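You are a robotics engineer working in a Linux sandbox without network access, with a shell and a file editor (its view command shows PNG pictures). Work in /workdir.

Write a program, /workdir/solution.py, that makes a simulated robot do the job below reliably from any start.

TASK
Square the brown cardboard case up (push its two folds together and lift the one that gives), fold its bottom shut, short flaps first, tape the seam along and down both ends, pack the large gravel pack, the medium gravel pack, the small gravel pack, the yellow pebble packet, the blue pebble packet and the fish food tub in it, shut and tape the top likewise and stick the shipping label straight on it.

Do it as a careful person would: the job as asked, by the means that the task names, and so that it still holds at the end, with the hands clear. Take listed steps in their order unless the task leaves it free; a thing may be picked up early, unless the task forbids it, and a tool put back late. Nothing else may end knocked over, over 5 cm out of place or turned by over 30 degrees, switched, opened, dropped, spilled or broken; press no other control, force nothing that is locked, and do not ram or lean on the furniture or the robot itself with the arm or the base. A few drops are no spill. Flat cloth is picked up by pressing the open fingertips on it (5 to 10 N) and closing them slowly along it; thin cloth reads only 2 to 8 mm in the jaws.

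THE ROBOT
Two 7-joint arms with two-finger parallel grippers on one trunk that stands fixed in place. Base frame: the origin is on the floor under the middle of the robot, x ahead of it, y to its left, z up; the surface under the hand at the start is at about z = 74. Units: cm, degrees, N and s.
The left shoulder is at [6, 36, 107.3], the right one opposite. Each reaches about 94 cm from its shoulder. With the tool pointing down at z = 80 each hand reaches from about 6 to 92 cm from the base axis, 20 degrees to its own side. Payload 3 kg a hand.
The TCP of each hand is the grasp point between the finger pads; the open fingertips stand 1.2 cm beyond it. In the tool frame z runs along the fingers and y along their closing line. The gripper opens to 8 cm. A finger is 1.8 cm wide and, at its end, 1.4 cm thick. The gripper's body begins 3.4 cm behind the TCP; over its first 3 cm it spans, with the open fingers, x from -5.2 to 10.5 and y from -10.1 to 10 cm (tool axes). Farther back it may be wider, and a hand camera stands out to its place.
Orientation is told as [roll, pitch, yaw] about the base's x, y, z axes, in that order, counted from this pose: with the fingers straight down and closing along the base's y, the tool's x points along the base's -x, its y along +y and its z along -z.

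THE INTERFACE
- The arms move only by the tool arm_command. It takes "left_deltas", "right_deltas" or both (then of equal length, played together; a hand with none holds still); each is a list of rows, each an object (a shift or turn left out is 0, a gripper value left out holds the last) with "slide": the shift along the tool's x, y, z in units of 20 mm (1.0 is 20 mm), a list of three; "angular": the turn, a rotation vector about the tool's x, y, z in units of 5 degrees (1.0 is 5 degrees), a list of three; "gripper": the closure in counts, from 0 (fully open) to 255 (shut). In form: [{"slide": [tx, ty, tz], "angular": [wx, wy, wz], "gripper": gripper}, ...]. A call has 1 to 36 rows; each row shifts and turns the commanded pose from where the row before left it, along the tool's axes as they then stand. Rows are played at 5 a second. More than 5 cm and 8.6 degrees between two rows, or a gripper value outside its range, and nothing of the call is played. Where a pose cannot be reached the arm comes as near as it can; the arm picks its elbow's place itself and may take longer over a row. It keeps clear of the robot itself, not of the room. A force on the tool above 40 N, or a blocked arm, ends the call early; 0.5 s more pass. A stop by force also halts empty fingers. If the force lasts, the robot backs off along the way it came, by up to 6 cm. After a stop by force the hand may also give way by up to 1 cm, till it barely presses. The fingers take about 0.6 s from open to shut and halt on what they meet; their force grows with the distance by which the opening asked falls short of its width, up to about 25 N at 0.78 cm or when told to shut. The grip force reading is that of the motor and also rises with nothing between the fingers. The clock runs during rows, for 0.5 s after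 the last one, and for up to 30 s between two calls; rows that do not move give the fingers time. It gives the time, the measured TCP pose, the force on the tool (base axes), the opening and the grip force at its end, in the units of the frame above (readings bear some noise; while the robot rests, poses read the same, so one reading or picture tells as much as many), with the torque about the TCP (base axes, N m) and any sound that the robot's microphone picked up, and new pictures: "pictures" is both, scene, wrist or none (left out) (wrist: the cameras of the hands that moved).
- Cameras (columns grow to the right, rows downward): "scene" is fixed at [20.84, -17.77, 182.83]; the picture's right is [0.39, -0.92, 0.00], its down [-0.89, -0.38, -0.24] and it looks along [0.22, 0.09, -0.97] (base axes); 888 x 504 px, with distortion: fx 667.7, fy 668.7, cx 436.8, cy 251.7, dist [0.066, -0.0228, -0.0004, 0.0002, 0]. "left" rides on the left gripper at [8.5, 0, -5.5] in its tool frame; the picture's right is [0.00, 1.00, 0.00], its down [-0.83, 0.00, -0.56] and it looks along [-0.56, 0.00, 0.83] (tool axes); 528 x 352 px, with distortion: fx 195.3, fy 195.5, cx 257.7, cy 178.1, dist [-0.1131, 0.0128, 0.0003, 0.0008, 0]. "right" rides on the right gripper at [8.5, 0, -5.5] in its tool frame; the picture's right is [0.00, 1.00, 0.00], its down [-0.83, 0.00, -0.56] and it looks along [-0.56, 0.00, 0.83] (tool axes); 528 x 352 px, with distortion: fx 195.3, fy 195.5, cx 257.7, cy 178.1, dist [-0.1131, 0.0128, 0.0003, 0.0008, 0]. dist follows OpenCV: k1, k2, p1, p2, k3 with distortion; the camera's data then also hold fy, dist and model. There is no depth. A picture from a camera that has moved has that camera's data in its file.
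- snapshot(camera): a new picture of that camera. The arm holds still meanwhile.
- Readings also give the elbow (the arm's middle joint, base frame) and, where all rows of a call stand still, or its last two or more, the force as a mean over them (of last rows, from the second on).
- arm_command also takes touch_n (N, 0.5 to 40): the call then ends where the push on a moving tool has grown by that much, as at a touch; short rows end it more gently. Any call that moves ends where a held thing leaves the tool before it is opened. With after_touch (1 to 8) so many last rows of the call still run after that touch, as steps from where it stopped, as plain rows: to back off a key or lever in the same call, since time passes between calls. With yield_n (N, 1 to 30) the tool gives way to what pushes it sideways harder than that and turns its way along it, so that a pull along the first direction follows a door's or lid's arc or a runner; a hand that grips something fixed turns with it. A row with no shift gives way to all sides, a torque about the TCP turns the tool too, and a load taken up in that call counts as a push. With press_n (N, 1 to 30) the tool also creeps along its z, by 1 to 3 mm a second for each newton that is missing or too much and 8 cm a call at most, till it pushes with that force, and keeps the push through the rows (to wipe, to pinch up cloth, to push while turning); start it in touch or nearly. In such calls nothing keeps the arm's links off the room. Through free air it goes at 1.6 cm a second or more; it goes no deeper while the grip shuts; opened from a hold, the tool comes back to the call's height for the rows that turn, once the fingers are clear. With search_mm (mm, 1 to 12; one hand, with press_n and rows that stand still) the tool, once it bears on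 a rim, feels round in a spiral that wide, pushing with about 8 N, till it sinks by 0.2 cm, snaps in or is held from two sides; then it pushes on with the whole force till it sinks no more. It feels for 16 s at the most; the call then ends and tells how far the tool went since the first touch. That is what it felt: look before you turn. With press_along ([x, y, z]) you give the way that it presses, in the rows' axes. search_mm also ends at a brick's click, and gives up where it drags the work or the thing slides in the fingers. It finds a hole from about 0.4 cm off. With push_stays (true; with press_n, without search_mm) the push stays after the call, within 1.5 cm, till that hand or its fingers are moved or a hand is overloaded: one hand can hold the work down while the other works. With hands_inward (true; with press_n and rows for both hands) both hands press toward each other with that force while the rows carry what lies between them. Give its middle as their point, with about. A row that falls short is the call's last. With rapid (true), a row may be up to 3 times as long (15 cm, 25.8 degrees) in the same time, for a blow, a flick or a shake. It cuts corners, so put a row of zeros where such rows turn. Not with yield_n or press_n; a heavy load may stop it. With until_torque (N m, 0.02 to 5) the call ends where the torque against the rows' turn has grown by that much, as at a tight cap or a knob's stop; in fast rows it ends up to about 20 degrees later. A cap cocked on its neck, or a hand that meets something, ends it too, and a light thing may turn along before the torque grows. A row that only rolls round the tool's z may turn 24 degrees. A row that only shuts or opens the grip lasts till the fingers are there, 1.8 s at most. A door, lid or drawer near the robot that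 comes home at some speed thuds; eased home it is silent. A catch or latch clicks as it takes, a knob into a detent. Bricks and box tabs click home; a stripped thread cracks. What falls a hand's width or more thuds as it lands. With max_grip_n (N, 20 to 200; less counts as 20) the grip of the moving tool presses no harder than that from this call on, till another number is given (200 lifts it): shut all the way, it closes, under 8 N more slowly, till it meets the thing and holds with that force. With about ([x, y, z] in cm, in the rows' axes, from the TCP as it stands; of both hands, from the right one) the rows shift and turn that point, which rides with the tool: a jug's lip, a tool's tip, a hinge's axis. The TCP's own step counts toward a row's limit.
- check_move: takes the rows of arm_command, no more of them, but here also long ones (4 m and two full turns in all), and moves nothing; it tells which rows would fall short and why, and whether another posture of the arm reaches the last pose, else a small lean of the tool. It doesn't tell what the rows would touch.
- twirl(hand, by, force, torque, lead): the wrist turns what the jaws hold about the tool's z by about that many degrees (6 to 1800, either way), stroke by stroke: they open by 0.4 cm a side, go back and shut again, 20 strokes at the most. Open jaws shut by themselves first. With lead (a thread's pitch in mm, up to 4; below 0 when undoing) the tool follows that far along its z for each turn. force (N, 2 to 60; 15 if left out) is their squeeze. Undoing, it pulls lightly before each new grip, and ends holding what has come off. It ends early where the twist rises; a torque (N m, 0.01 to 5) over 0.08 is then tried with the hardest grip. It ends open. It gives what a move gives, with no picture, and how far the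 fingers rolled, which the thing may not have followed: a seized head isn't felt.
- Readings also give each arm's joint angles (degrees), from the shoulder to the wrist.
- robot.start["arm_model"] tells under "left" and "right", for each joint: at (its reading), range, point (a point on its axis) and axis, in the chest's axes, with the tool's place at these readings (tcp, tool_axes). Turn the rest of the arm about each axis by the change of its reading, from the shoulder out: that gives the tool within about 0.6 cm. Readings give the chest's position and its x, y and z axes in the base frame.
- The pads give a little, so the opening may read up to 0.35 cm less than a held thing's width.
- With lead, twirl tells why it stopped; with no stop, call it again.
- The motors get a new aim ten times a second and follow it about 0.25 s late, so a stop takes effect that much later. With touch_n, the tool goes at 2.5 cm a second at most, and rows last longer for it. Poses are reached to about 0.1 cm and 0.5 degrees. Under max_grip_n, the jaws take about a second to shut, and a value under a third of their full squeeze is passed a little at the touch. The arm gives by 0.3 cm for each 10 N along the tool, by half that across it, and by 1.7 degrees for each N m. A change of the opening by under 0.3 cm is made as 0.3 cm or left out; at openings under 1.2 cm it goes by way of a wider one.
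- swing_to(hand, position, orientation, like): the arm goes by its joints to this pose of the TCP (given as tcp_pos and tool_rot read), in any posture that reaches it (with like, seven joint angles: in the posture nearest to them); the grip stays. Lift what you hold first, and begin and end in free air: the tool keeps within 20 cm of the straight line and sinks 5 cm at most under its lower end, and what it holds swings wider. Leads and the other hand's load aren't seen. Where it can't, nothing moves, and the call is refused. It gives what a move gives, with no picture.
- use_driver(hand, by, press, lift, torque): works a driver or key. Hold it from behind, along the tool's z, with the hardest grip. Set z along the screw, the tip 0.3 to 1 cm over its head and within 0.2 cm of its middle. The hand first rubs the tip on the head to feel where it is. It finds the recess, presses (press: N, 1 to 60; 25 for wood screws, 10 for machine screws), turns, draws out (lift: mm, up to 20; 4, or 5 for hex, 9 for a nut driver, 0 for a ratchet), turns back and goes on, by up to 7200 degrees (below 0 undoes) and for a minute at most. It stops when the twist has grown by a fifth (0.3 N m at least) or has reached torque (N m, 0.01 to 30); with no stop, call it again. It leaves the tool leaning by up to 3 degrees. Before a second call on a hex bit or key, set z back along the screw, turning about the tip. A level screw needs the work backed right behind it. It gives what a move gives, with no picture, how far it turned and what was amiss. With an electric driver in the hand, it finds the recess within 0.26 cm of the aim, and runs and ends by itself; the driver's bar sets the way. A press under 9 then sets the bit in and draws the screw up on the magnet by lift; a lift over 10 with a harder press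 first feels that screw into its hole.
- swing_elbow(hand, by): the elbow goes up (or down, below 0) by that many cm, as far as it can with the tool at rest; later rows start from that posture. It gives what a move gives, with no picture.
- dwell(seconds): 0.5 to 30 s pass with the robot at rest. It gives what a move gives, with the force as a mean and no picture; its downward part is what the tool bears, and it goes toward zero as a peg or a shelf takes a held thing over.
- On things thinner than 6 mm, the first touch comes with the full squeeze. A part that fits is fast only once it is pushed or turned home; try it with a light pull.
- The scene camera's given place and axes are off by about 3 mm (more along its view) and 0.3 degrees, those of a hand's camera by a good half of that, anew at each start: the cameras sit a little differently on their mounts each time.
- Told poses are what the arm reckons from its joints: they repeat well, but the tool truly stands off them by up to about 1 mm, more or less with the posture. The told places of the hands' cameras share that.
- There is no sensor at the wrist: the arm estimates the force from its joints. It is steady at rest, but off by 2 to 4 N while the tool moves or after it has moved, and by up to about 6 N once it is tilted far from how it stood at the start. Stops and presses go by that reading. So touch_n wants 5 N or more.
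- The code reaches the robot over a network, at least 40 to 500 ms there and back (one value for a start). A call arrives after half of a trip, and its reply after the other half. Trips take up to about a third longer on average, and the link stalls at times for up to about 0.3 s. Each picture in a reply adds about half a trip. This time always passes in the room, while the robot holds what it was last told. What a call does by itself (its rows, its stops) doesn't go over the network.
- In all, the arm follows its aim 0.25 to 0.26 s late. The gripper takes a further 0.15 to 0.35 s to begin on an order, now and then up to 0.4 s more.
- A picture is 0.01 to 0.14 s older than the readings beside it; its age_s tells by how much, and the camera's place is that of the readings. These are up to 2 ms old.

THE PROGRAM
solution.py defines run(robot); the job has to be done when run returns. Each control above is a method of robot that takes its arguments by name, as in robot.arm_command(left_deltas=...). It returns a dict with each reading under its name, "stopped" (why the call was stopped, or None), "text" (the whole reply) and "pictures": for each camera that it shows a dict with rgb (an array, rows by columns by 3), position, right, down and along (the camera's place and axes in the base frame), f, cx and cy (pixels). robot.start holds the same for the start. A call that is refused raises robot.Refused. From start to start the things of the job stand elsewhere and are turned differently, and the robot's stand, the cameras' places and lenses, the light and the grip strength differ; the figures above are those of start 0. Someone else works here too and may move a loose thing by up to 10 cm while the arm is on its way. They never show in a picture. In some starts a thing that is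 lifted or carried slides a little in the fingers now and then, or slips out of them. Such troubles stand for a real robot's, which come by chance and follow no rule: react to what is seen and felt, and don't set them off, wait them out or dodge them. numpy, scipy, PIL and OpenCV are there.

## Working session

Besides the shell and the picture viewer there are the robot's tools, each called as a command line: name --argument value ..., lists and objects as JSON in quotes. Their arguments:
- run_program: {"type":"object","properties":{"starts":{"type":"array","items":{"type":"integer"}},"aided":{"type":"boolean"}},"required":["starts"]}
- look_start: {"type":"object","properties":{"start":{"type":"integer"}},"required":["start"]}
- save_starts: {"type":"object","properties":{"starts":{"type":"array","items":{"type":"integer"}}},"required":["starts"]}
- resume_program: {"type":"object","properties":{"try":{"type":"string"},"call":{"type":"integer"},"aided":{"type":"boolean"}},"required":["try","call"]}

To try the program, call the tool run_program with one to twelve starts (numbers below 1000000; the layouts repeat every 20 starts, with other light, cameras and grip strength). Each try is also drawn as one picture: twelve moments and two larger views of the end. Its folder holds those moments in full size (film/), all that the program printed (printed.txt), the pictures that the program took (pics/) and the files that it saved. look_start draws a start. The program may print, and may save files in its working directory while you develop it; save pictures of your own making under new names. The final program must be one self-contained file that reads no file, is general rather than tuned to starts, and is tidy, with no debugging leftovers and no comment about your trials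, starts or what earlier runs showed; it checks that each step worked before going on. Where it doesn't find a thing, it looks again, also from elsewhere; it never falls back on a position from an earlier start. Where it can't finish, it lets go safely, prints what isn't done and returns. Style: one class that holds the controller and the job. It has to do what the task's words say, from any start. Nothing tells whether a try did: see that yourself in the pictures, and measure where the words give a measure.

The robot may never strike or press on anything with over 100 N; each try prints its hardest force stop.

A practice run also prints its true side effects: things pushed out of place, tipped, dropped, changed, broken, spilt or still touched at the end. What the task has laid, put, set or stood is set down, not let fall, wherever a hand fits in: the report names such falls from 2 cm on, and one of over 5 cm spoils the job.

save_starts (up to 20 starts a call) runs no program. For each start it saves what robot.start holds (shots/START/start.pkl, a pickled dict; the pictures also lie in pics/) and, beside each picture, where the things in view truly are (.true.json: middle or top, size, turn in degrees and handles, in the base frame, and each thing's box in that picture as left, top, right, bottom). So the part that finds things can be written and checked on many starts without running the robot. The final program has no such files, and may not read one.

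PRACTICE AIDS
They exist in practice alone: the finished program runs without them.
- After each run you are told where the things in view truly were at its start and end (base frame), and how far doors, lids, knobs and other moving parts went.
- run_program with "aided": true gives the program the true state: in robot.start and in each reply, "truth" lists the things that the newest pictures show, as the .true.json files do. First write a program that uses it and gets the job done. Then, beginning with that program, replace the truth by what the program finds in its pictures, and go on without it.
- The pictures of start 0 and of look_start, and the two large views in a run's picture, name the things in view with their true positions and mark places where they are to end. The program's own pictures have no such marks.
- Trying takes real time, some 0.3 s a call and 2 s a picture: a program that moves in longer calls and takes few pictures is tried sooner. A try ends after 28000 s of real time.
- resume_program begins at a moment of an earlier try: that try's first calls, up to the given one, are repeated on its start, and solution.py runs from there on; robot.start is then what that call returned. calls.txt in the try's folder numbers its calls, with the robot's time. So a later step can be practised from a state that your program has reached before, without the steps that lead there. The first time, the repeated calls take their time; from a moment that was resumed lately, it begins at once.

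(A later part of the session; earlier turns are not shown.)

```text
truly, at the start (base frame, cm): brown cardboard case middle [45.9, -18.8, 74.1], turned -81.0 degrees; large gravel pack middle [38.3, 20.7, 76.3], turned -180.0 degrees; brown cardboard case inside top [41.5, -19.5, 82.3], turned -81.0 degrees; medium gravel pack middle [38.7, 12.4, 76.0], turned -177.0 degrees; small gravel pack middle [39.0, 4.1, 75.8], turned -174.0 degrees; yellow pebble packet middle [49.0, 21.2, 75.7], turned -176.0 degrees; blue pebble packet middle [49.3, 12.9, 75.7], turned 179.0 degrees; fish food tub middle [49.7, 4.6, 76.3], turned -178.0 degrees; shipping label middle [66.9, -50.0, 81.5], turned -90.0 degrees; order tray middle [43.2, 12.6, 74.6], turned -178.0 degrees; brown cardboard case back wall middle [48.3, -34.6, 75.0], turned to 178.0 degrees (shut 90.0, open 0.0); brown cardboard case back top flap middle [57.3, -33.2, 75.0], turned to 0.0 degrees (shut 90.0, open 0.0); brown cardboard case front top flap middle [54.8, -17.4, 74.1], turned to 0.0 degrees (shut 90.0, open 0.0); brown cardboard case left top flap middle [53.9, -13.5, 74.8], turned to 0.0 degrees (shut 90.0, open 0.0); brown cardboard case left wall middle [45.3, -14.8, 74.8], turned to 2.0 degrees (shut 90.0, open 0.0); brown cardboard case back bottom flap middle [39.4, -36.0, 75.0], turned to 0.0 degrees (shut 90.0, open 0.0)
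truly, at the end (base frame, cm): brown cardboard case middle [56.0, -26.4, 79.1], turned -90.0 degrees; shipping label middle [43.7, -26.4, 84.4], turned -1.0 degrees; brown cardboard case right top flap middle [47.7, -34.6, 83.8], turned to 89.9 degrees (shut 90.0, open 0.0); brown cardboard case back top flap middle [43.7, -26.6, 84.1], turned to 90.2 degrees (shut 90.0, open 0.0); brown cardboard case right wall middle [47.7, -38.6, 79.1], turned to 89.1 degrees (shut 90.0, open 0.0); brown cardboard case front top flap middle [51.9, -26.4, 84.1], turned to 89.8 degrees (shut 90.0, open 0.0); brown cardboard case back wall middle [39.7, -26.5, 79.1], turned to 90.9 degrees (shut 90.0, open 0.0); order tray middle [43.2, 12.6, 74.6], turned -178.0 degrees
truly, parts that move: brown cardboard case back wall turns from 90 (shut) to 0 (open) degrees: 178 at the start, 46.8 to 178 on the way, 90.9 at the end; brown cardboard case back top flap turns from 90 (shut) to 0 (open) degrees: 0 at the start, -99.5 to 90.3 on the way, 90.2 at the end; brown cardboard case front top flap turns from 90 (shut) to 0 (open) degrees: 0 at the start, -100.8 to 90.5 on the way, 89.8 at the end; brown cardboard case left top flap turns from 90 (shut) to 0 (open) degrees: 0 at the start, -98 to 101.7 on the way, 89.9 at the end; brown cardboard case left wall turns from 90 (shut) to 0 (open) degrees: 2 at the start, 2 to 133.2 on the way, 89.1 at the end; brown cardboard case back bottom flap turns from 90 (shut) to 0 (open) degrees: 0 at the start, 0 to 90.4 on the way, 90 at the end; brown cardboard case front bottom flap turns from 90 (shut) to 0 (open) degrees: 0 at the start, 0 to 90.4 on the way, 90 at the end; brown cardboard case left bottom flap turns from 90 (shut) to 0 (open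) degrees: 0 at the start, 0 to 150.3 on the way, 89.7 at the end
Tape: 0.0 cm of the seam are bare, and it runs 6.2 and 6.5 cm down the ends.
Tape: 0.0 cm of the seam are bare, and it runs 7.0 and 7.0 cm down the ends.
Label: it lies 2 degrees off the line of the seam.
The case is packed, taped and labelled.

start 305: the program ran to its end; ended at 395 s after 182 calls; force stops 7, the hardest at 56 N; side effects: tape gun is still touched; picture: runs/137_start305/film.png
truly, at the start (base frame, cm): brown cardboard case middle [53.4, -15.6, 74.1], turned -78.0 degrees; large gravel pack middle [45.4, 8.3, 76.3], turned -91.0 degrees; brown cardboard case inside top [49.0, -16.5, 82.3], turned -78.0 degrees; medium gravel pack middle [53.7, 8.4, 76.0], turned -88.0 degrees; small gravel pack middle [62.0, 8.5, 75.8], turned -85.0 degrees; yellow pebble packet middle [45.3, 19.0, 75.7], turned -87.0 degrees; blue pebble packet middle [53.6, 19.1, 75.7], turned -92.0 degrees; fish food tub middle [61.9, 19.2, 76.3], turned -89.0 degrees; shipping label middle [76.5, -50.0, 81.5], turned -90.0 degrees; order tray middle [53.6, 12.9, 74.6], turned -89.0 degrees; brown cardboard case back bottom flap middle [47.7, -33.1, 75.0], turned to 0.0 degrees (shut 90.0, open 0.0); brown cardboard case back wall middle [56.6, -31.3, 75.0], turned to 178.0 degrees (shut 90.0, open 0.0); brown cardboard case front bottom flap middle [44.5, -17.4, 74.1], turned to 0.0 degrees (shut 90.0, open 0.0); brown cardboard case back top flap middle [65.4, -29.5, 75.0], turned to 0.0 degrees (shut 90.0, open 0.0); brown cardboard case left bottom flap middle [44.0, -13.4, 74.8], turned to 0.0 degrees (shut 90.0, open 0.0); brown cardboard case left wall middle [52.6, -11.7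, 74.8], turned to 2.0 degrees (shut 90.0, open 0.0)
truly, at the end (base frame, cm): brown cardboard case middle [44.5, -22.3, 87.0], turned -91.0 degrees; large gravel pack middle [45.4, 8.3, 76.3], turned -91.0 degrees; brown cardboard case inside top [52.6, -22.4, 91.5], turned -91.0 degrees; medium gravel pack middle [53.7, 8.4, 76.0], turned -88.0 degrees; small gravel pack middle [62.0, 8.5, 75.8], turned -85.0 degrees; yellow pebble packet middle [45.3, 19.0, 75.7], turned -87.0 degrees; blue pebble packet middle [53.6, 19.1, 75.7], turned -92.0 degrees; fish food tub middle [61.9, 19.2, 76.3], turned -89.0 degrees; shipping label middle [76.5, -50.0, 81.5], turned -90.0 degrees; blue tape gun middle [48.4, -65.2, 110.0], turned 93.0 degrees; brown cardboard case right wall middle [52.5, -34.7, 87.0], turned to 88.8 degrees (shut 90.0, open 0.0); brown cardboard case right bottom flap middle [52.6, -30.7, 91.5], turned to 92.2 degrees (shut 90.0, open 0.0)
truly, parts that move: brown cardboard case back bottom flap turns from 90 (shut) to 0 (open) degrees: 0 at the start, 0 to 90.3 on the way, 90 at the end; brown cardboard case back wall turns from 90 (shut) to 0 (open) degrees: 178 at the start, 46 to 178 on the way, 91.2 at the end; brown cardboard case front bottom flap turns from 90 (shut) to 0 (open) degrees: 0 at the start, 0 to 90.5 on the way, 90.5 at the end; brown cardboard case back top flap turns from 90 (shut) to 0 (open) degrees: 0 at the start, 0 to 0 on the way, -0 at the end; brown cardboard case left bottom flap turns from 90 (shut) to 0 (open) degrees: 0 at the start, 0 to 153.4 on the way, 94.1 at the end; brown cardboard case left wall turns from 90 (shut) to 0 (open) degrees: 2 at the start, 2 to 134 on the way, 88.8 at the end; brown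 cardboard case front top flap turns from 90 (shut) to 0 (open) degrees: 0 at the start, 0 to 1.7 on the way, 1.7 at the end; brown cardboard case left top flap turns from 90 (shut) to 0 (open) degrees: 0 at the start, 0 to 0 on the way, 0 at the end
Trying again, as stopped in row 13 (right hand): the arm was blocked.
Trying again, as stopped in row 3 (right hand): the arm was blocked.
Trying again, as stopped in row 2 (right hand): the force on the tool passed its limit at 48 N (the readings are from after the stop).
Trying again, as stopped in row 3 (right hand): the force on the tool passed its limit at 52 N (the readings are from after the stop).
Trying again, as stopped in row 2 (right hand): the force on the tool passed its limit at 48 N (the readings are from after the stop).
Trying again, as stopped in row 2 (right hand): the force on the tool passed its limit at 49 N (the readings are from after the stop).
Stopped, as stopped in row 3 (right hand): the force on the tool passed its limit at 53 N (the readings are from after the stop). Not done: shutting and taping the bottom, packing the goods, shutting and taping the top, sticking on the label.

start 308: the program ran to its end; ended at 1115 s after 512 calls; force stops 3, the hardest at 50 N; side effects: none; picture: runs/137_start308/film.png
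truly, at the start (base frame, cm): brown cardboard case middle [64.0, -10.0, 74.1], turned -90.0 degrees; large gravel pack middle [51.2, 24.0, 76.3], turned -96.0 degrees; brown cardboard case inside top [59.5, -10.0, 82.3], turned -90.0 degrees; medium gravel pack middle [59.5, 23.5, 76.0], turned -93.0 degrees; small gravel pack middle [67.8, 23.0, 75.8], turned -90.0 degrees; yellow pebble packet middle [51.9, 34.7, 75.7], turned -92.0 degrees; blue pebble packet middle [60.2, 34.2, 75.7], turned -97.0 degrees; fish food tub middle [68.5, 33.7, 76.3], turned -94.0 degrees; shipping label middle [81.5, -45.0, 81.5], turned -90.0 degrees; brown cardboard case back bottom flap middle [55.0, -26.0, 75.0], turned to 0.0 degrees (shut 90.0, open 0.0); brown cardboard case front bottom flap middle [55.0, -10.0, 74.1], turned to 0.0 degrees (shut 90.0, open 0.0); brown cardboard case back wall middle [64.0, -26.0, 75.0], turned to 178.0 degrees (shut 90.0, open 0.0); brown cardboard case left bottom flap middle [55.3, -6.0, 74.8], turned to 0.0 degrees (shut 90.0, open 0.0); order tray middle [59.8, 28.0, 74.6], turned -94.0 degrees; brown cardboard case left wall middle [64.0, -6.0, 74.8], turned to 2.0 degrees (shut 90.0, open 0.0); brown cardboard case back top flap middle [73.0, -26.0, 75.0], turned to 0.0 degrees (shut 90.0, open 0.0)
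truly, at the end (base frame, cm): brown cardboard case middle [60.4, -19.6, 79.1], turned -87.0 degrees; large gravel pack middle [51.7, -29.0, 76.6], turned -179.0 degrees; brown cardboard case inside top [52.3, -20.1, 74.7], turned -87.0 degrees; medium gravel pack middle [52.5, -13.7, 76.3], turned -178.0 degrees; small gravel pack middle [54.0, -20.5, 75.7], turned -179.0 degrees; yellow pebble packet middle [51.8, -27.4, 79.7], turned 176.0 degrees; blue pebble packet middle [51.8, -13.8, 79.2], turned -179.0 degrees; fish food tub middle [52.9, -20.8, 79.0], turned -107.0 degrees; shipping label middle [81.5, -45.0, 81.5], turned -90.0 degrees; brown cardboard case right top flap middle [52.7, -28.3, 83.8], turned to 89.7 degrees (shut 90.0, open 0.0); brown cardboard case right wall middle [53.0, -32.3, 79.1], turned to 89.3 degrees (shut 90.0, open 0.0); brown cardboard case back top flap middle [48.2, -20.5, 84.2], turned to 89.3 degrees (shut 90.0, open 0.0)
truly, parts that move: brown cardboard case back bottom flap turns from 90 (shut) to 0 (open) degrees: 0 at the start, 0 to 90.3 on the way, 89.9 at the end; brown cardboard case front bottom flap turns from 90 (shut) to 0 (open) degrees: 0 at the start, 0 to 90.3 on the way, 90 at the end; brown cardboard case back wall turns from 90 (shut) to 0 (open) degrees: 178 at the start, 45.6 to 178 on the way, 90.7 at the end; brown cardboard case left bottom flap turns from 90 (shut) to 0 (open) degrees: 0 at the start, 0 to 148.2 on the way, 89.7 at the end; brown cardboard case left wall turns from 90 (shut) to 0 (open) degrees: 2 at the start, 2 to 134.4 on the way, 89.3 at the end; brown cardboard case back top flap turns from 90 (shut) to 0 (open) degrees: 0 at the start, -105.3 to 90 on the way, 89.3 at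 the end; brown cardboard case front top flap turns from 90 (shut) to 0 (open) degrees: 0 at the start, -99.3 to 90.2 on the way, 88.7 at the end; brown cardboard case left top flap turns from 90 (shut) to 0 (open) degrees: 0 at the start, -100.1 to 101.1 on the way, 89.7 at the end
Trying again, as the tape gun does not sit right in the fingers.
Tape: 0.0 cm of the seam are bare, and it runs 6.8 and 5.8 cm down the ends.
Trying again, as the tape gun does not sit right in the fingers.
Trying again, as the right hand fell short of its aim.
Trying again, as stopped in row 7 (right hand): the force on the tool passed its limit at 49 N (the readings are from after the stop).
Trying again, as stopped in row 2 (right hand): the force on the tool passed its limit at 48 N (the readings are from after the stop).
Trying again, as stopped in row 3 (right hand): the arm was blocked.
Trying again, as stopped in row 2 (right hand): the force on the tool passed its limit at 50 N (the readings are from after the stop).
Stopped, as stopped in row 4 (right hand): the arm was blocked. Not done: shutting and taping the top, sticking on the label.

start 310: the program ran to its end; ended at 1138 s after 535 calls; force stops 0; side effects: none; picture: runs/137_start310/film.png
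truly, at the start (base frame, cm): brown cardboard case middle [49.0, -10.0, 74.1], turned -90.0 degrees; large gravel pack middle [37.7, 12.0, 76.3], turned -92.0 degrees; brown cardboard case inside top [44.5, -10.0, 82.3], turned -90.0 degrees; medium gravel pack middle [46.0, 12.0, 76.0], turned -89.0 degrees; small gravel pack middle [54.3, 12.0, 75.8], turned -86.0 degrees; yellow pebble packet middle [37.7, 22.7, 75.7], turned -88.0 degrees; blue pebble packet middle [46.0, 22.7, 75.7], turned -93.0 degrees; fish food tub middle [54.3, 22.7, 76.3], turned -90.0 degrees; shipping label middle [66.5, -45.0, 81.5], turned -90.0 degrees; order tray middle [46.0, 16.5, 74.6], turned -90.0 degrees; brown cardboard case back top flap middle [58.0, -26.0, 75.0], turned to 0.0 degrees (shut 90.0, open 0.0); brown cardboard case left top flap middle [57.7, -6.0, 74.8], turned to 0.0 degrees (shut 90.0, open 0.0); brown cardboard case left wall middle [49.0, -6.0, 74.8], turned to 2.0 degrees (shut 90.0, open 0.0); teal t-shirt middle [76.2, 32.9, 77.4], its own corners (two of the hem, then the upper outer ends) [[77.3, 29.7, 75.2], [78.0, 32.3, 74.5], [84.8, 38.7, 74.5], [66.2, 30.2, 74.6]], the middle of its top edge [74.5, 37.3, 74.6], 21% lying open; brown cardboard case back wall middle [49.0, -26.0, 75.0], turned to 178.0 degrees (shut 90.0, open 0.0); pink washing tub middle [76.0, 32.8, 77.5], turned 0.0 degrees
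truly, at the end (base frame, cm): brown cardboard case middle [55.1, -21.1, 79.1], turned -88.0 degrees; shipping label middle [42.7, -21.8, 84.3], turned 3.0 degrees; brown cardboard case right top flap middle [47.2, -29.7, 83.8], turned to 89.9 degrees (shut 90.0, open 0.0); brown cardboard case right wall middle [47.4, -33.8, 79.1], turned to 88.2 degrees (shut 90.0, open 0.0); brown cardboard case back top flap middle [42.9, -22.0, 84.1], turned to 90.2 degrees (shut 90.0, open 0.0); order tray middle [46.0, 16.5, 74.6], turned -90.0 degrees; blue tape gun middle [49.0, -57.1, 76.9], turned 9.0 degrees
truly, parts that move: brown cardboard case back top flap turns from 90 (shut) to 0 (open) degrees: 0 at the start, -98.1 to 90.3 on the way, 90.2 at the end; brown cardboard case left top flap turns from 90 (shut) to 0 (open) degrees: 0 at the start, -96.9 to 101.5 on the way, 89.9 at the end; brown cardboard case left wall turns from 90 (shut) to 0 (open) degrees: 2 at the start, 2 to 91.5 on the way, 88.2 at the end; brown cardboard case back wall turns from 90 (shut) to 0 (open) degrees: 178 at the start, 45.9 to 178 on the way, 91.8 at the end; brown cardboard case front top flap turns from 90 (shut) to 0 (open) degrees: 0 at the start, -99.4 to 90.1 on the way, 89.8 at the end; brown cardboard case right top flap turns from 90 (shut) to 0 (open) degrees: -0 at the start, -97.2 to 100.7 on the way, 89.9 at the end; brown cardboard case right wall turns from 90 (shut) to 0 (open) degrees: 2 at the start, 2 to 134.1 on the way, 88.2 at the end; brown cardboard case left bottom flap turns from 90 (shut) to 0 (open) degrees: 0 at the start, 0 to 148.4 on the way, 89.7 at the end
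Tape: 0.0 cm of the seam are bare, and it runs 6.2 and 6.2 cm down the ends.
Tape: 0.0 cm of the seam are bare, and it runs 7.0 and 7.0 cm down the ends.
Label: it lies 1 degrees off the line of the seam.
The case is packed, taped and labelled.

start 312: the program ran to its end; ended at 1306 s after 565 calls; force stops 0; side effects: none; picture: runs/137_start312/film.png
truly, at the start (base frame, cm): brown cardboard case middle [41.2, -6.6, 74.1], turned -101.0 degrees; large gravel pack middle [31.0, 15.0, 76.3], turned -92.0 degrees; brown cardboard case inside top [36.8, -5.7, 82.3], turned -101.0 degrees; medium gravel pack middle [39.3, 14.9, 76.0], turned -89.0 degrees; small gravel pack middle [47.6, 14.9, 75.8], turned -86.0 degrees; yellow pebble packet middle [31.1, 25.7, 75.7], turned -88.0 degrees; blue pebble packet middle [39.4, 25.6, 75.7], turned -93.0 degrees; fish food tub middle [47.7, 25.6, 76.3], turned -90.0 degrees; shipping label middle [63.4, -44.9, 81.5], turned -89.0 degrees; teal t-shirt middle [71.1, 32.9, 77.4], its own corners (two of the hem, then the upper outer ends) [[72.3, 29.7, 75.2], [72.9, 32.3, 74.5], [79.7, 38.8, 74.5], [61.2, 30.2, 74.6]], the middle of its top edge [69.4, 37.3, 74.6], 21% lying open; brown cardboard case back top flap middle [46.9, -24.0, 75.0], turned to 0.0 degrees (shut 90.0, open 0.0); pink washing tub middle [71.0, 32.8, 77.5], turned 0.0 degrees; brown cardboard case back wall middle [38.1, -22.2, 75.0], turned to 178.0 degrees (shut 90.0, open 0.0); brown cardboard case front top flap middle [50.1, -8.3, 74.1], turned to 0.0 degrees (shut 90.0, open 0.0); brown cardboard case left top flap middle [50.5, -4.3, 74.8], turned to 0.0 degrees (shut 90.0, open 0.0); brown cardboard case left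 wall middle [42.0, -2.6, 74.8], turned to 2.0 degrees (shut 90.0, open 0.0)
truly, at the end (base frame, cm): brown cardboard case middle [53.3, -21.2, 79.1], turned -88.0 degrees; shipping label middle [40.6, -22.3, 84.3], turned 1.0 degrees; brown cardboard case right top flap middle [45.2, -29.8, 83.8], turned to 89.9 degrees (shut 90.0, open 0.0); brown cardboard case right wall middle [45.4, -33.8, 79.1], turned to 88.0 degrees (shut 90.0, open 0.0); brown cardboard case back top flap middle [41.0, -22.1, 84.1], turned to 90.2 degrees (shut 90.0, open 0.0); order tray middle [39.3, 19.4, 74.6], turned -90.0 degrees; blue tape gun middle [45.4, -60.7, 76.9], turned 7.0 degrees; brown cardboard case front top flap middle [49.2, -21.3, 84.1], turned to 89.8 degrees (shut 90.0, open 0.0)
truly, parts that move: brown cardboard case back top flap turns from 90 (shut) to 0 (open) degrees: 0 at the start, -98.6 to 90.3 on the way, 90.2 at the end; brown cardboard case back wall turns from 90 (shut) to 0 (open) degrees: 178 at the start, 46.5 to 178 on the way, 92 at the end; brown cardboard case front top flap turns from 90 (shut) to 0 (open) degrees: 0 at the start, -99.2 to 90.4 on the way, 89.8 at the end; brown cardboard case left top flap turns from 90 (shut) to 0 (open) degrees: 0 at the start, -98.1 to 103.2 on the way, 89.9 at the end; brown cardboard case left wall turns from 90 (shut) to 0 (open) degrees: 2 at the start, 2 to 133.5 on the way, 88 at the end; brown cardboard case back bottom flap turns from 90 (shut) to 0 (open) degrees: 0 at the start, 0 to 90.3 on the way, 90 at the end; brown cardboard case left bottom flap turns from 90 (shut) to 0 (open) degrees: 0 at the start, 0 to 150.8 on the way, 89.7 at the end; brown cardboard case front bottom flap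 turns from 90 (shut) to 0 (open) degrees: 0 at the start, 0 to 90.4 on the way, 90 at the end
Tape: 0.0 cm of the seam are bare, and it runs 6.0 and 6.0 cm down the ends.
Trying again, as the fish food tub is no longer where it was.
Tape: 0.0 cm of the seam are bare, and it runs 7.0 and 7.0 cm down the ends.
Trying again, as the fingers met the label feeder.
Label: it lies 0 degrees off the line of the seam.
The case is packed, taped and labelled.

start 314: the program ran to its end; ended at 1076 s after 546 calls; force stops 0; side effects: none; picture: runs/137_start314/film.png
truly, at the start (base frame, cm): brown cardboard case middle [42.0, -8.1, 74.1], turned -83.0 degrees; large gravel pack middle [31.4, 13.4, 76.3], turned -93.0 degrees; brown cardboard case inside top [37.6, -8.6, 82.3], turned -83.0 degrees; medium gravel pack middle [39.7, 13.2, 76.0], turned -90.0 degrees; small gravel pack middle [48.0, 13.1, 75.8], turned -87.0 degrees; yellow pebble packet middle [31.6, 24.1, 75.7], turned -89.0 degrees; blue pebble packet middle [39.9, 23.9, 75.7], turned -94.0 degrees; fish food tub middle [48.2, 23.8, 76.3], turned -91.0 degrees; shipping label middle [64.8, -44.0, 81.5], turned -91.0 degrees; brown cardboard case back top flap middle [52.9, -22.9, 75.0], turned to 0.0 degrees (shut 90.0, open 0.0); brown cardboard case back wall middle [43.9, -24.0, 75.0], turned to 178.0 degrees (shut 90.0, open 0.0); label feeder middle [68.3, -44.1, 77.7], turned -91.0 degrees; cardboard case leaflet middle [76.3, -12.1, 87.3], turned -91.0 degrees; teal t-shirt middle [71.2, 32.9, 77.4], its own corners (two of the hem, then the upper outer ends) [[72.3, 29.7, 75.2], [73.0, 32.3, 74.5], [79.8, 38.7, 74.5], [61.2, 30.2, 74.6]], the middle of its top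 edge [69.5, 37.3, 74.6], 21% lying open; order tray middle [39.8, 17.7, 74.6], turned -91.0 degrees; brown cardboard case back bottom flap middle [34.9, -25.0, 75.0], turned to 0.0 degrees (shut 90.0, open 0.0)
truly, at the end (base frame, cm): brown cardboard case middle [53.6, -20.7, 79.1], turned -89.0 degrees; shipping label middle [41.0, -21.4, 84.3], turned 2.0 degrees; brown cardboard case right top flap middle [45.6, -29.2, 83.8], turned to 89.9 degrees (shut 90.0, open 0.0); brown cardboard case right wall middle [45.8, -33.3, 79.1], turned to 88.6 degrees (shut 90.0, open 0.0); brown cardboard case back top flap middle [41.4, -21.4, 84.1], turned to 90.2 degrees (shut 90.0, open 0.0); order tray middle [39.8, 17.7, 74.6], turned -91.0 degrees; blue tape gun middle [44.4, -58.8, 76.9], turned 10.0 degrees; brown cardboard case front top flap middle [49.6, -20.8, 84.1], turned to 89.9 degrees (shut 90.0, open 0.0)
truly, parts that move: brown cardboard case back top flap turns from 90 (shut) to 0 (open) degrees: 0 at the start, -98.7 to 90.3 on the way, 90.2 at the end; brown cardboard case back wall turns from 90 (shut) to 0 (open) degrees: 178 at the start, 46.2 to 178 on the way, 91.4 at the end; brown cardboard case back bottom flap turns from 90 (shut) to 0 (open) degrees: 0 at the start, 0 to 90.3 on the way, 90 at the end; brown cardboard case front top flap turns from 90 (shut) to 0 (open) degrees: 0 at the start, -101.1 to 90.1 on the way, 89.9 at the end; brown cardboard case left top flap turns from 90 (shut) to 0 (open) degrees: 0 at the start, -96.9 to 102 on the way, 89.9 at the end; brown cardboard case left wall turns from 90 (shut) to 0 (open) degrees: 2 at the start, 2 to 133.8 on the way, 88.6 at the end; brown cardboard case left bottom flap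 turns from 90 (shut) to 0 (open) degrees: 0 at the start, 0 to 148.8 on the way, 89.7 at the end; brown cardboard case front bottom flap turns from 90 (shut) to 0 (open) degrees: 0 at the start, 0 to 90.3 on the way, 90 at the end
Tape: 0.0 cm of the seam are bare, and it runs 7.0 and 6.8 cm down the ends.
Trying again, as the small gravel pack is no longer where it was.
Tape: 0.0 cm of the seam are bare, and it runs 7.0 and 7.0 cm down the ends.
Label: it lies 1 degrees off the line of the seam.
The case is packed, taped and labelled.

start 315: the program ran to its end; ended at 1349 s after 643 calls; force stops 0; side effects: none; picture: runs/137_start315/film.png
truly, at the start (base frame, cm): brown cardboard case middle [38.9, -24.4, 74.1], turned -92.0 degrees; large gravel pack middle [32.7, 2.0, 76.3], turned -92.0 degrees; brown cardboard case inside top [34.5, -24.3, 82.3], turned -92.0 degrees; medium gravel pack middle [41.0, 2.0, 76.0], turned -89.0 degrees; small gravel pack middle [49.3, 2.0, 75.8], turned -86.0 degrees; yellow pebble packet middle [32.7, 12.7, 75.7], turned -88.0 degrees; blue pebble packet middle [41.0, 12.7, 75.7], turned -93.0 degrees; fish food tub middle [49.3, 12.7, 76.3], turned -90.0 degrees; shipping label middle [61.5, -55.0, 81.5], turned -90.0 degrees; order tray middle [41.0, 6.5, 74.6], turned -90.0 degrees; brown cardboard case back wall middle [38.4, -40.4, 75.0], turned to 178.0 degrees (shut 90.0, open 0.0); brown cardboard case back top flap middle [47.4, -40.7, 75.0], turned to 0.0 degrees (shut 90.0, open 0.0); brown cardboard case back bottom flap middle [29.3, -40.1, 75.0], turned to 0.0 degrees (shut 90.0, open 0.0); brown cardboard case front top flap middle [48.0, -24.7, 74.1], turned to 0.0 degrees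 (shut 90.0, open 0.0); teal t-shirt middle [71.1, 22.9, 77.4], its own corners (two of the hem, then the upper outer ends) [[72.3, 19.7, 75.2], [73.0, 22.3, 74.5], [79.8, 28.8, 74.5], [61.2, 20.2, 74.6]], the middle of its top edge [69.5, 27.3, 74.6], 21% lying open; brown cardboard case left wall middle [39.1, -20.4, 74.8], turned to 2.0 degrees (shut 90.0, open 0.0)
truly, at the end (base frame, cm): brown cardboard case middle [54.0, -32.3, 79.1], turned -87.0 degrees; shipping label middle [41.7, -34.0, 84.3], turned 4.0 degrees; brown cardboard case right top flap middle [46.2, -41.2, 83.8], turned to 89.9 degrees (shut 90.0, open 0.0); brown cardboard case back top flap middle [41.8, -33.6, 84.1], turned to 90.2 degrees (shut 90.0, open 0.0); brown cardboard case front top flap middle [50.0, -32.5, 84.1], turned to 89.9 degrees (shut 90.0, open 0.0); brown cardboard case right wall middle [46.6, -45.2, 79.1], turned to 87.6 degrees (shut 90.0, open 0.0); brown cardboard case back wall middle [37.8, -33.8, 79.1], turned to 92.4 degrees (shut 90.0, open 0.0); brown cardboard case left top flap middle [45.6, -24.9, 83.8], turned to 89.9 degrees (shut 90.0, open 0.0); order tray middle [41.0, 6.5, 74.6], turned -90.0 degrees
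truly, parts that move: brown cardboard case back wall turns from 90 (shut) to 0 (open) degrees: 178 at the start, 46.7 to 178 on the way, 92.4 at the end; brown cardboard case back top flap turns from 90 (shut) to 0 (open) degrees: 0 at the start, -97.2 to 90.3 on the way, 90.2 at the end; brown cardboard case back bottom flap turns from 90 (shut) to 0 (open) degrees: 0 at the start, 0 to 90.3 on the way, 90 at the end; brown cardboard case front top flap turns from 90 (shut) to 0 (open) degrees: 0 at the start, -101 to 90 on the way, 89.9 at the end; brown cardboard case left wall turns from 90 (shut) to 0 (open) degrees: 2 at the start, 2 to 133.3 on the way, 87.6 at the end; brown cardboard case left top flap turns from 90 (shut) to 0 (open) degrees: 0 at the start, -98.4 to 101.3 on the way, 89.9 at the end; brown cardboard case front bottom flap turns from 90 (shut) to 0 (open) degrees: 0 at the start, 0 to 90.3 on the way, 90 at the end; brown cardboard case left bottom flap turns from 90 (shut) to 0 (open) degrees: 0 at the start, 0 to 148 on the way, 89.7 at the end
Tape: 0.0 cm of the seam are bare, and it runs 6.8 and 4.2 cm down the ends.
Trying again, as the tape gun does not sit right in the fingers.
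Tape: 0.0 cm of the seam are bare, and it runs 6.5 and 6.0 cm down the ends.
Trying again, as stopped in row 2 (left hand): the held thing left the tool.
Tape: 0.0 cm of the seam are bare, and it runs 7.0 and 7.0 cm down the ends.
Label: it lies 0 degrees off the line of the seam.
The case is packed, taped and labelled.

start 317: the program ran to its end; ended at 1082 s after 544 calls; force stops 0; side effects: none; picture: runs/137_start317/film.png
truly, at the start (base frame, cm): brown cardboard case middle [44.0, -10.0, 74.1], turned -90.0 degrees; large gravel pack middle [32.7, 12.0, 76.3], turned -92.0 degrees; brown cardboard case inside top [39.5, -10.0, 82.3], turned -90.0 degrees; medium gravel pack middle [41.0, 12.0, 76.0], turned -89.0 degrees; small gravel pack middle [49.3, 12.0, 75.8], turned -86.0 degrees; yellow pebble packet middle [32.7, 22.7, 75.7], turned -88.0 degrees; blue pebble packet middle [41.0, 22.7, 75.7], turned -93.0 degrees; fish food tub middle [49.3, 22.7, 76.3], turned -90.0 degrees; shipping label middle [61.5, -45.0, 81.5], turned -90.0 degrees; order tray middle [41.0, 16.5, 74.6], turned -90.0 degrees; brown cardboard case back top flap middle [53.1, -26.0, 75.0], turned to 0.0 degrees (shut 90.0, open 0.0); brown cardboard case back wall middle [44.0, -26.0, 75.0], turned to 178.0 degrees (shut 90.0, open 0.0); brown cardboard case right top flap middle [52.7, -30.0, 74.4], turned to -0.0 degrees (shut 90.0, open 0.0); teal t-shirt middle [71.1, 32.9, 77.4], its own corners (two of the hem, then the upper outer ends) [[72.3, 29.7, 75.2], [72.9, 32.3, 74.5], [79.7, 38.8, 74.5], [61.2, 30.2, 74.6]], the middle of its top edge [69.4, 37.3, 74.6], 21% lying open; brown cardboard case front top flap middle [53.0, -10.0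, 74.1], turned to 0.0 degrees (shut 90.0, open 0.0); brown cardboard case right wall middle [44.0, -30.0, 74.4], turned to 2.0 degrees (shut 90.0, open 0.0)
truly, at the end (base frame, cm): brown cardboard case middle [53.5, -21.9, 79.1], turned -89.0 degrees; shipping label middle [40.8, -22.0, 84.3], turned 0.0 degrees; brown cardboard case right top flap middle [45.4, -30.3, 83.8], turned to 89.9 degrees (shut 90.0, open 0.0); brown cardboard case right wall middle [45.6, -34.4, 79.1], turned to 88.4 degrees (shut 90.0, open 0.0); brown cardboard case back top flap middle [41.3, -22.5, 84.1], turned to 90.2 degrees (shut 90.0, open 0.0); blue tape gun middle [44.5, -57.2, 76.9], turned 10.0 degrees; order tray middle [41.0, 16.5, 74.6], turned -90.0 degrees; brown cardboard case front top flap middle [49.5, -21.9, 84.2], turned to 89.5 degrees (shut 90.0, open 0.0); brown cardboard case back wall middle [37.2, -22.6, 79.1], turned to 91.6 degrees (shut 90.0, open 0.0)
truly, parts that move: brown cardboard case back top flap turns from 90 (shut) to 0 (open) degrees: 0 at the start, -100.2 to 90.3 on the way, 90.2 at the end; brown cardboard case back wall turns from 90 (shut) to 0 (open) degrees: 178 at the start, 46.5 to 178 on the way, 91.6 at the end; brown cardboard case right top flap turns from 90 (shut) to 0 (open) degrees: -0 at the start, -98.3 to 102.1 on the way, 89.9 at the end; brown cardboard case front top flap turns from 90 (shut) to 0 (open) degrees: 0 at the start, -95.8 to 90 on the way, 89.5 at the end; brown cardboard case right wall turns from 90 (shut) to 0 (open) degrees: 2 at the start, 2 to 133.5 on the way, 88.4 at the end; brown cardboard case left top flap turns from 90 (shut) to 0 (open) degrees: 0 at the start, -99 to 102.2 on the way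, 89.9 at the end; brown cardboard case left wall turns from 90 (shut) to 0 (open) degrees: 2 at the start, 2 to 90.2 on the way, 88.4 at the end; brown cardboard case left bottom flap turns from 90 (shut) to 0 (open) degrees: 0 at the start, 0 to 150.8 on the way, 89.7 at the end
Tape: 0.0 cm of the seam are bare, and it runs 7.0 and 6.8 cm down the ends.
Tape: 0.0 cm of the seam are bare, and it runs 7.0 and 7.0 cm down the ends.
Label: it lies 0 degrees off the line of the seam.
The case is packed, taped and labelled.

start 319: the program ran to its end; ended at 1080 s after 554 calls; force stops 0; side effects: none; picture: runs/137_start319/film.png
truly, at the start (base frame, cm): brown cardboard case middle [44.0, -10.0, 74.1], turned -90.0 degrees; large gravel pack middle [32.7, 12.0, 76.3], turned -92.0 degrees; brown cardboard case inside top [39.5, -10.0, 82.3], turned -90.0 degrees; medium gravel pack middle [41.0, 12.0, 76.0], turned -89.0 degrees; small gravel pack middle [49.3, 12.0, 75.8], turned -86.0 degrees; yellow pebble packet middle [32.7, 22.7, 75.7], turned -88.0 degrees; blue pebble packet middle [41.0, 22.7, 75.7], turned -93.0 degrees; fish food tub middle [49.3, 22.7, 76.3], turned -90.0 degrees; shipping label middle [61.5, -45.0, 81.5], turned -90.0 degrees; order tray middle [41.0, 16.5, 74.6], turned -90.0 degrees; cardboard case leaflet middle [74.0, -12.0, 87.3], turned -90.0 degrees; brown cardboard case back top flap middle [53.1, -26.0, 75.0], turned to 0.0 degrees (shut 90.0, open 0.0); brown cardboard case left top flap middle [52.7, -6.0, 74.8], turned to 0.0 degrees (shut 90.0, open 0.0); brown cardboard case left wall middle [44.0, -6.0, 74.8], turned to 2.0 degrees (shut 90.0, open 0.0); brown cardboard case right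 top flap middle [52.7, -30.0, 74.4], turned to -0.0 degrees (shut 90.0, open 0.0); brown cardboard case front top flap middle [53.0, -10.0, 74.1], turned to 0.0 degrees (shut 90.0, open 0.0)
truly, at the end (base frame, cm): brown cardboard case middle [53.4, -21.8, 79.1], turned -88.0 degrees; shipping label middle [40.8, -22.9, 84.3], turned 2.0 degrees; brown cardboard case right top flap middle [45.4, -30.3, 83.8], turned to 89.9 degrees (shut 90.0, open 0.0); brown cardboard case right wall middle [45.6, -34.4, 79.1], turned to 88.6 degrees (shut 90.0, open 0.0); brown cardboard case back top flap middle [41.2, -22.5, 84.1], turned to 90.2 degrees (shut 90.0, open 0.0); blue tape gun middle [44.1, -57.1, 76.9], turned 9.0 degrees; order tray middle [41.0, 16.5, 74.6], turned -90.0 degrees; brown cardboard case front top flap middle [49.4, -21.9, 84.1], turned to 89.9 degrees (shut 90.0, open 0.0); brown cardboard case back wall middle [37.1, -22.7, 79.1], turned to 91.4 degrees (shut 90.0, open 0.0)
truly, parts that move: brown cardboard case back top flap turns from 90 (shut) to 0 (open) degrees: 0 at the start, -98.8 to 90.3 on the way, 90.2 at the end; brown cardboard case left top flap turns from 90 (shut) to 0 (open) degrees: 0 at the start, -98.2 to 102.3 on the way, 89.9 at the end; brown cardboard case left wall turns from 90 (shut) to 0 (open) degrees: 2 at the start, 2 to 90.4 on the way, 88.6 at the end; brown cardboard case right top flap turns from 90 (shut) to 0 (open) degrees: -0 at the start, -97.8 to 102.3 on the way, 89.9 at the end; brown cardboard case front top flap turns from 90 (shut) to 0 (open) degrees: 0 at the start, -98.5 to 90.5 on the way, 89.9 at the end; brown cardboard case back wall turns from 90 (shut) to 0 (open) degrees: 178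 at the start, 46.8 to 178 on the way, 91.4 at the end; brown cardboard case right wall turns from 90 (shut) to 0 (open) degrees: 2 at the start, 2 to 133.2 on the way, 88.6 at the end; brown cardboard case left bottom flap turns from 90 (shut) to 0 (open) degrees: 0 at the start, 0 to 147.6 on the way, 89.7 at the end
Tape: 0.0 cm of the seam are bare, and it runs 6.8 and 6.0 cm down the ends.
Trying again, as the small gravel pack is no longer where it was.
Tape: 0.0 cm of the seam are bare, and it runs 7.0 and 7.0 cm down the ends.
Label: it lies 0 degrees off the line of the seam.
The case is packed, taped and labelled.
```

```bash
cd /workdir; ls runs | tail -20; cat runs/137_start305/printed.txt; echo ----; cat runs/137_start308/printed.txt; echo ----; cat runs/137_start300/printed.txt
```

```text
131_start234
132_start234
133_start234
134_start201
135_start201
136_start1
136_start14
136_start8
137_start300
137_start301
137_start302
137_start303
137_start305
137_start308
137_start310
137_start312
137_start314
137_start315
137_start317
137_start319
Trying again, as stopped in row 13 (right hand): the arm was blocked.
Trying again, as stopped in row 3 (right hand): the arm was blocked.
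Trying again, as stopped in row 2 (right hand): the force on the tool passed its limit at 48 N (the readings are from after the stop).
Trying again, as stopped in row 3 (right hand): the force on the tool passed its limit at 52 N (the readings are from after the stop).
Trying again, as stopped in row 2 (right hand): the force on the tool passed its limit at 48 N (the readings are from after the stop).
Trying again, as stopped in row 2 (right hand): the force on the tool passed its limit at 49 N (the readings are from after the stop).
Stopped, as stopped in row 3 (right hand): the force on the tool passed its limit at 53 N (the readings are from after the stop). Not done: shutting and taping the bottom, packing the goods, shutting and taping the top, sticking on the label.
----
Trying again, as the tape gun does not sit right in the fingers.
Tape: 0.0 cm of the seam are bare, and it runs 6.8 and 5.8 cm down the ends.
Trying again, as the tape gun does not sit right in the fingers.
Trying again, as the right hand fell short of its aim.
Trying again, as stopped in row 7 (right hand): the force on the tool passed its limit at 49 N (the readings are from after the stop).
Trying again, as stopped in row 2 (right hand): the force on the tool passed its limit at 48 N (the readings are from after the stop).
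Trying again, as stopped in row 3 (right hand): the arm was blocked.
Trying again, as stopped in row 2 (right hand): the force on the tool passed its limit at 50 N (the readings are from after the stop).
Stopped, as stopped in row 4 (right hand): the arm was blocked. Not done: shutting and taping the top, sticking on the label.
----
Tape: 0.0 cm of the seam are bare, and it runs 7.0 and 6.0 cm down the ends.
Trying again, as the left hand fell short of its aim.
Trying again, as the left hand fell short of its aim.
Trying again, as the left hand fell short of its aim.
Trying again, as the left hand fell short of its aim.
Trying again, as the left hand fell short of its aim.
Stopped, as the left hand fell short of its aim. Not done: packing the goods, shutting and taping the top, sticking on the label.
```

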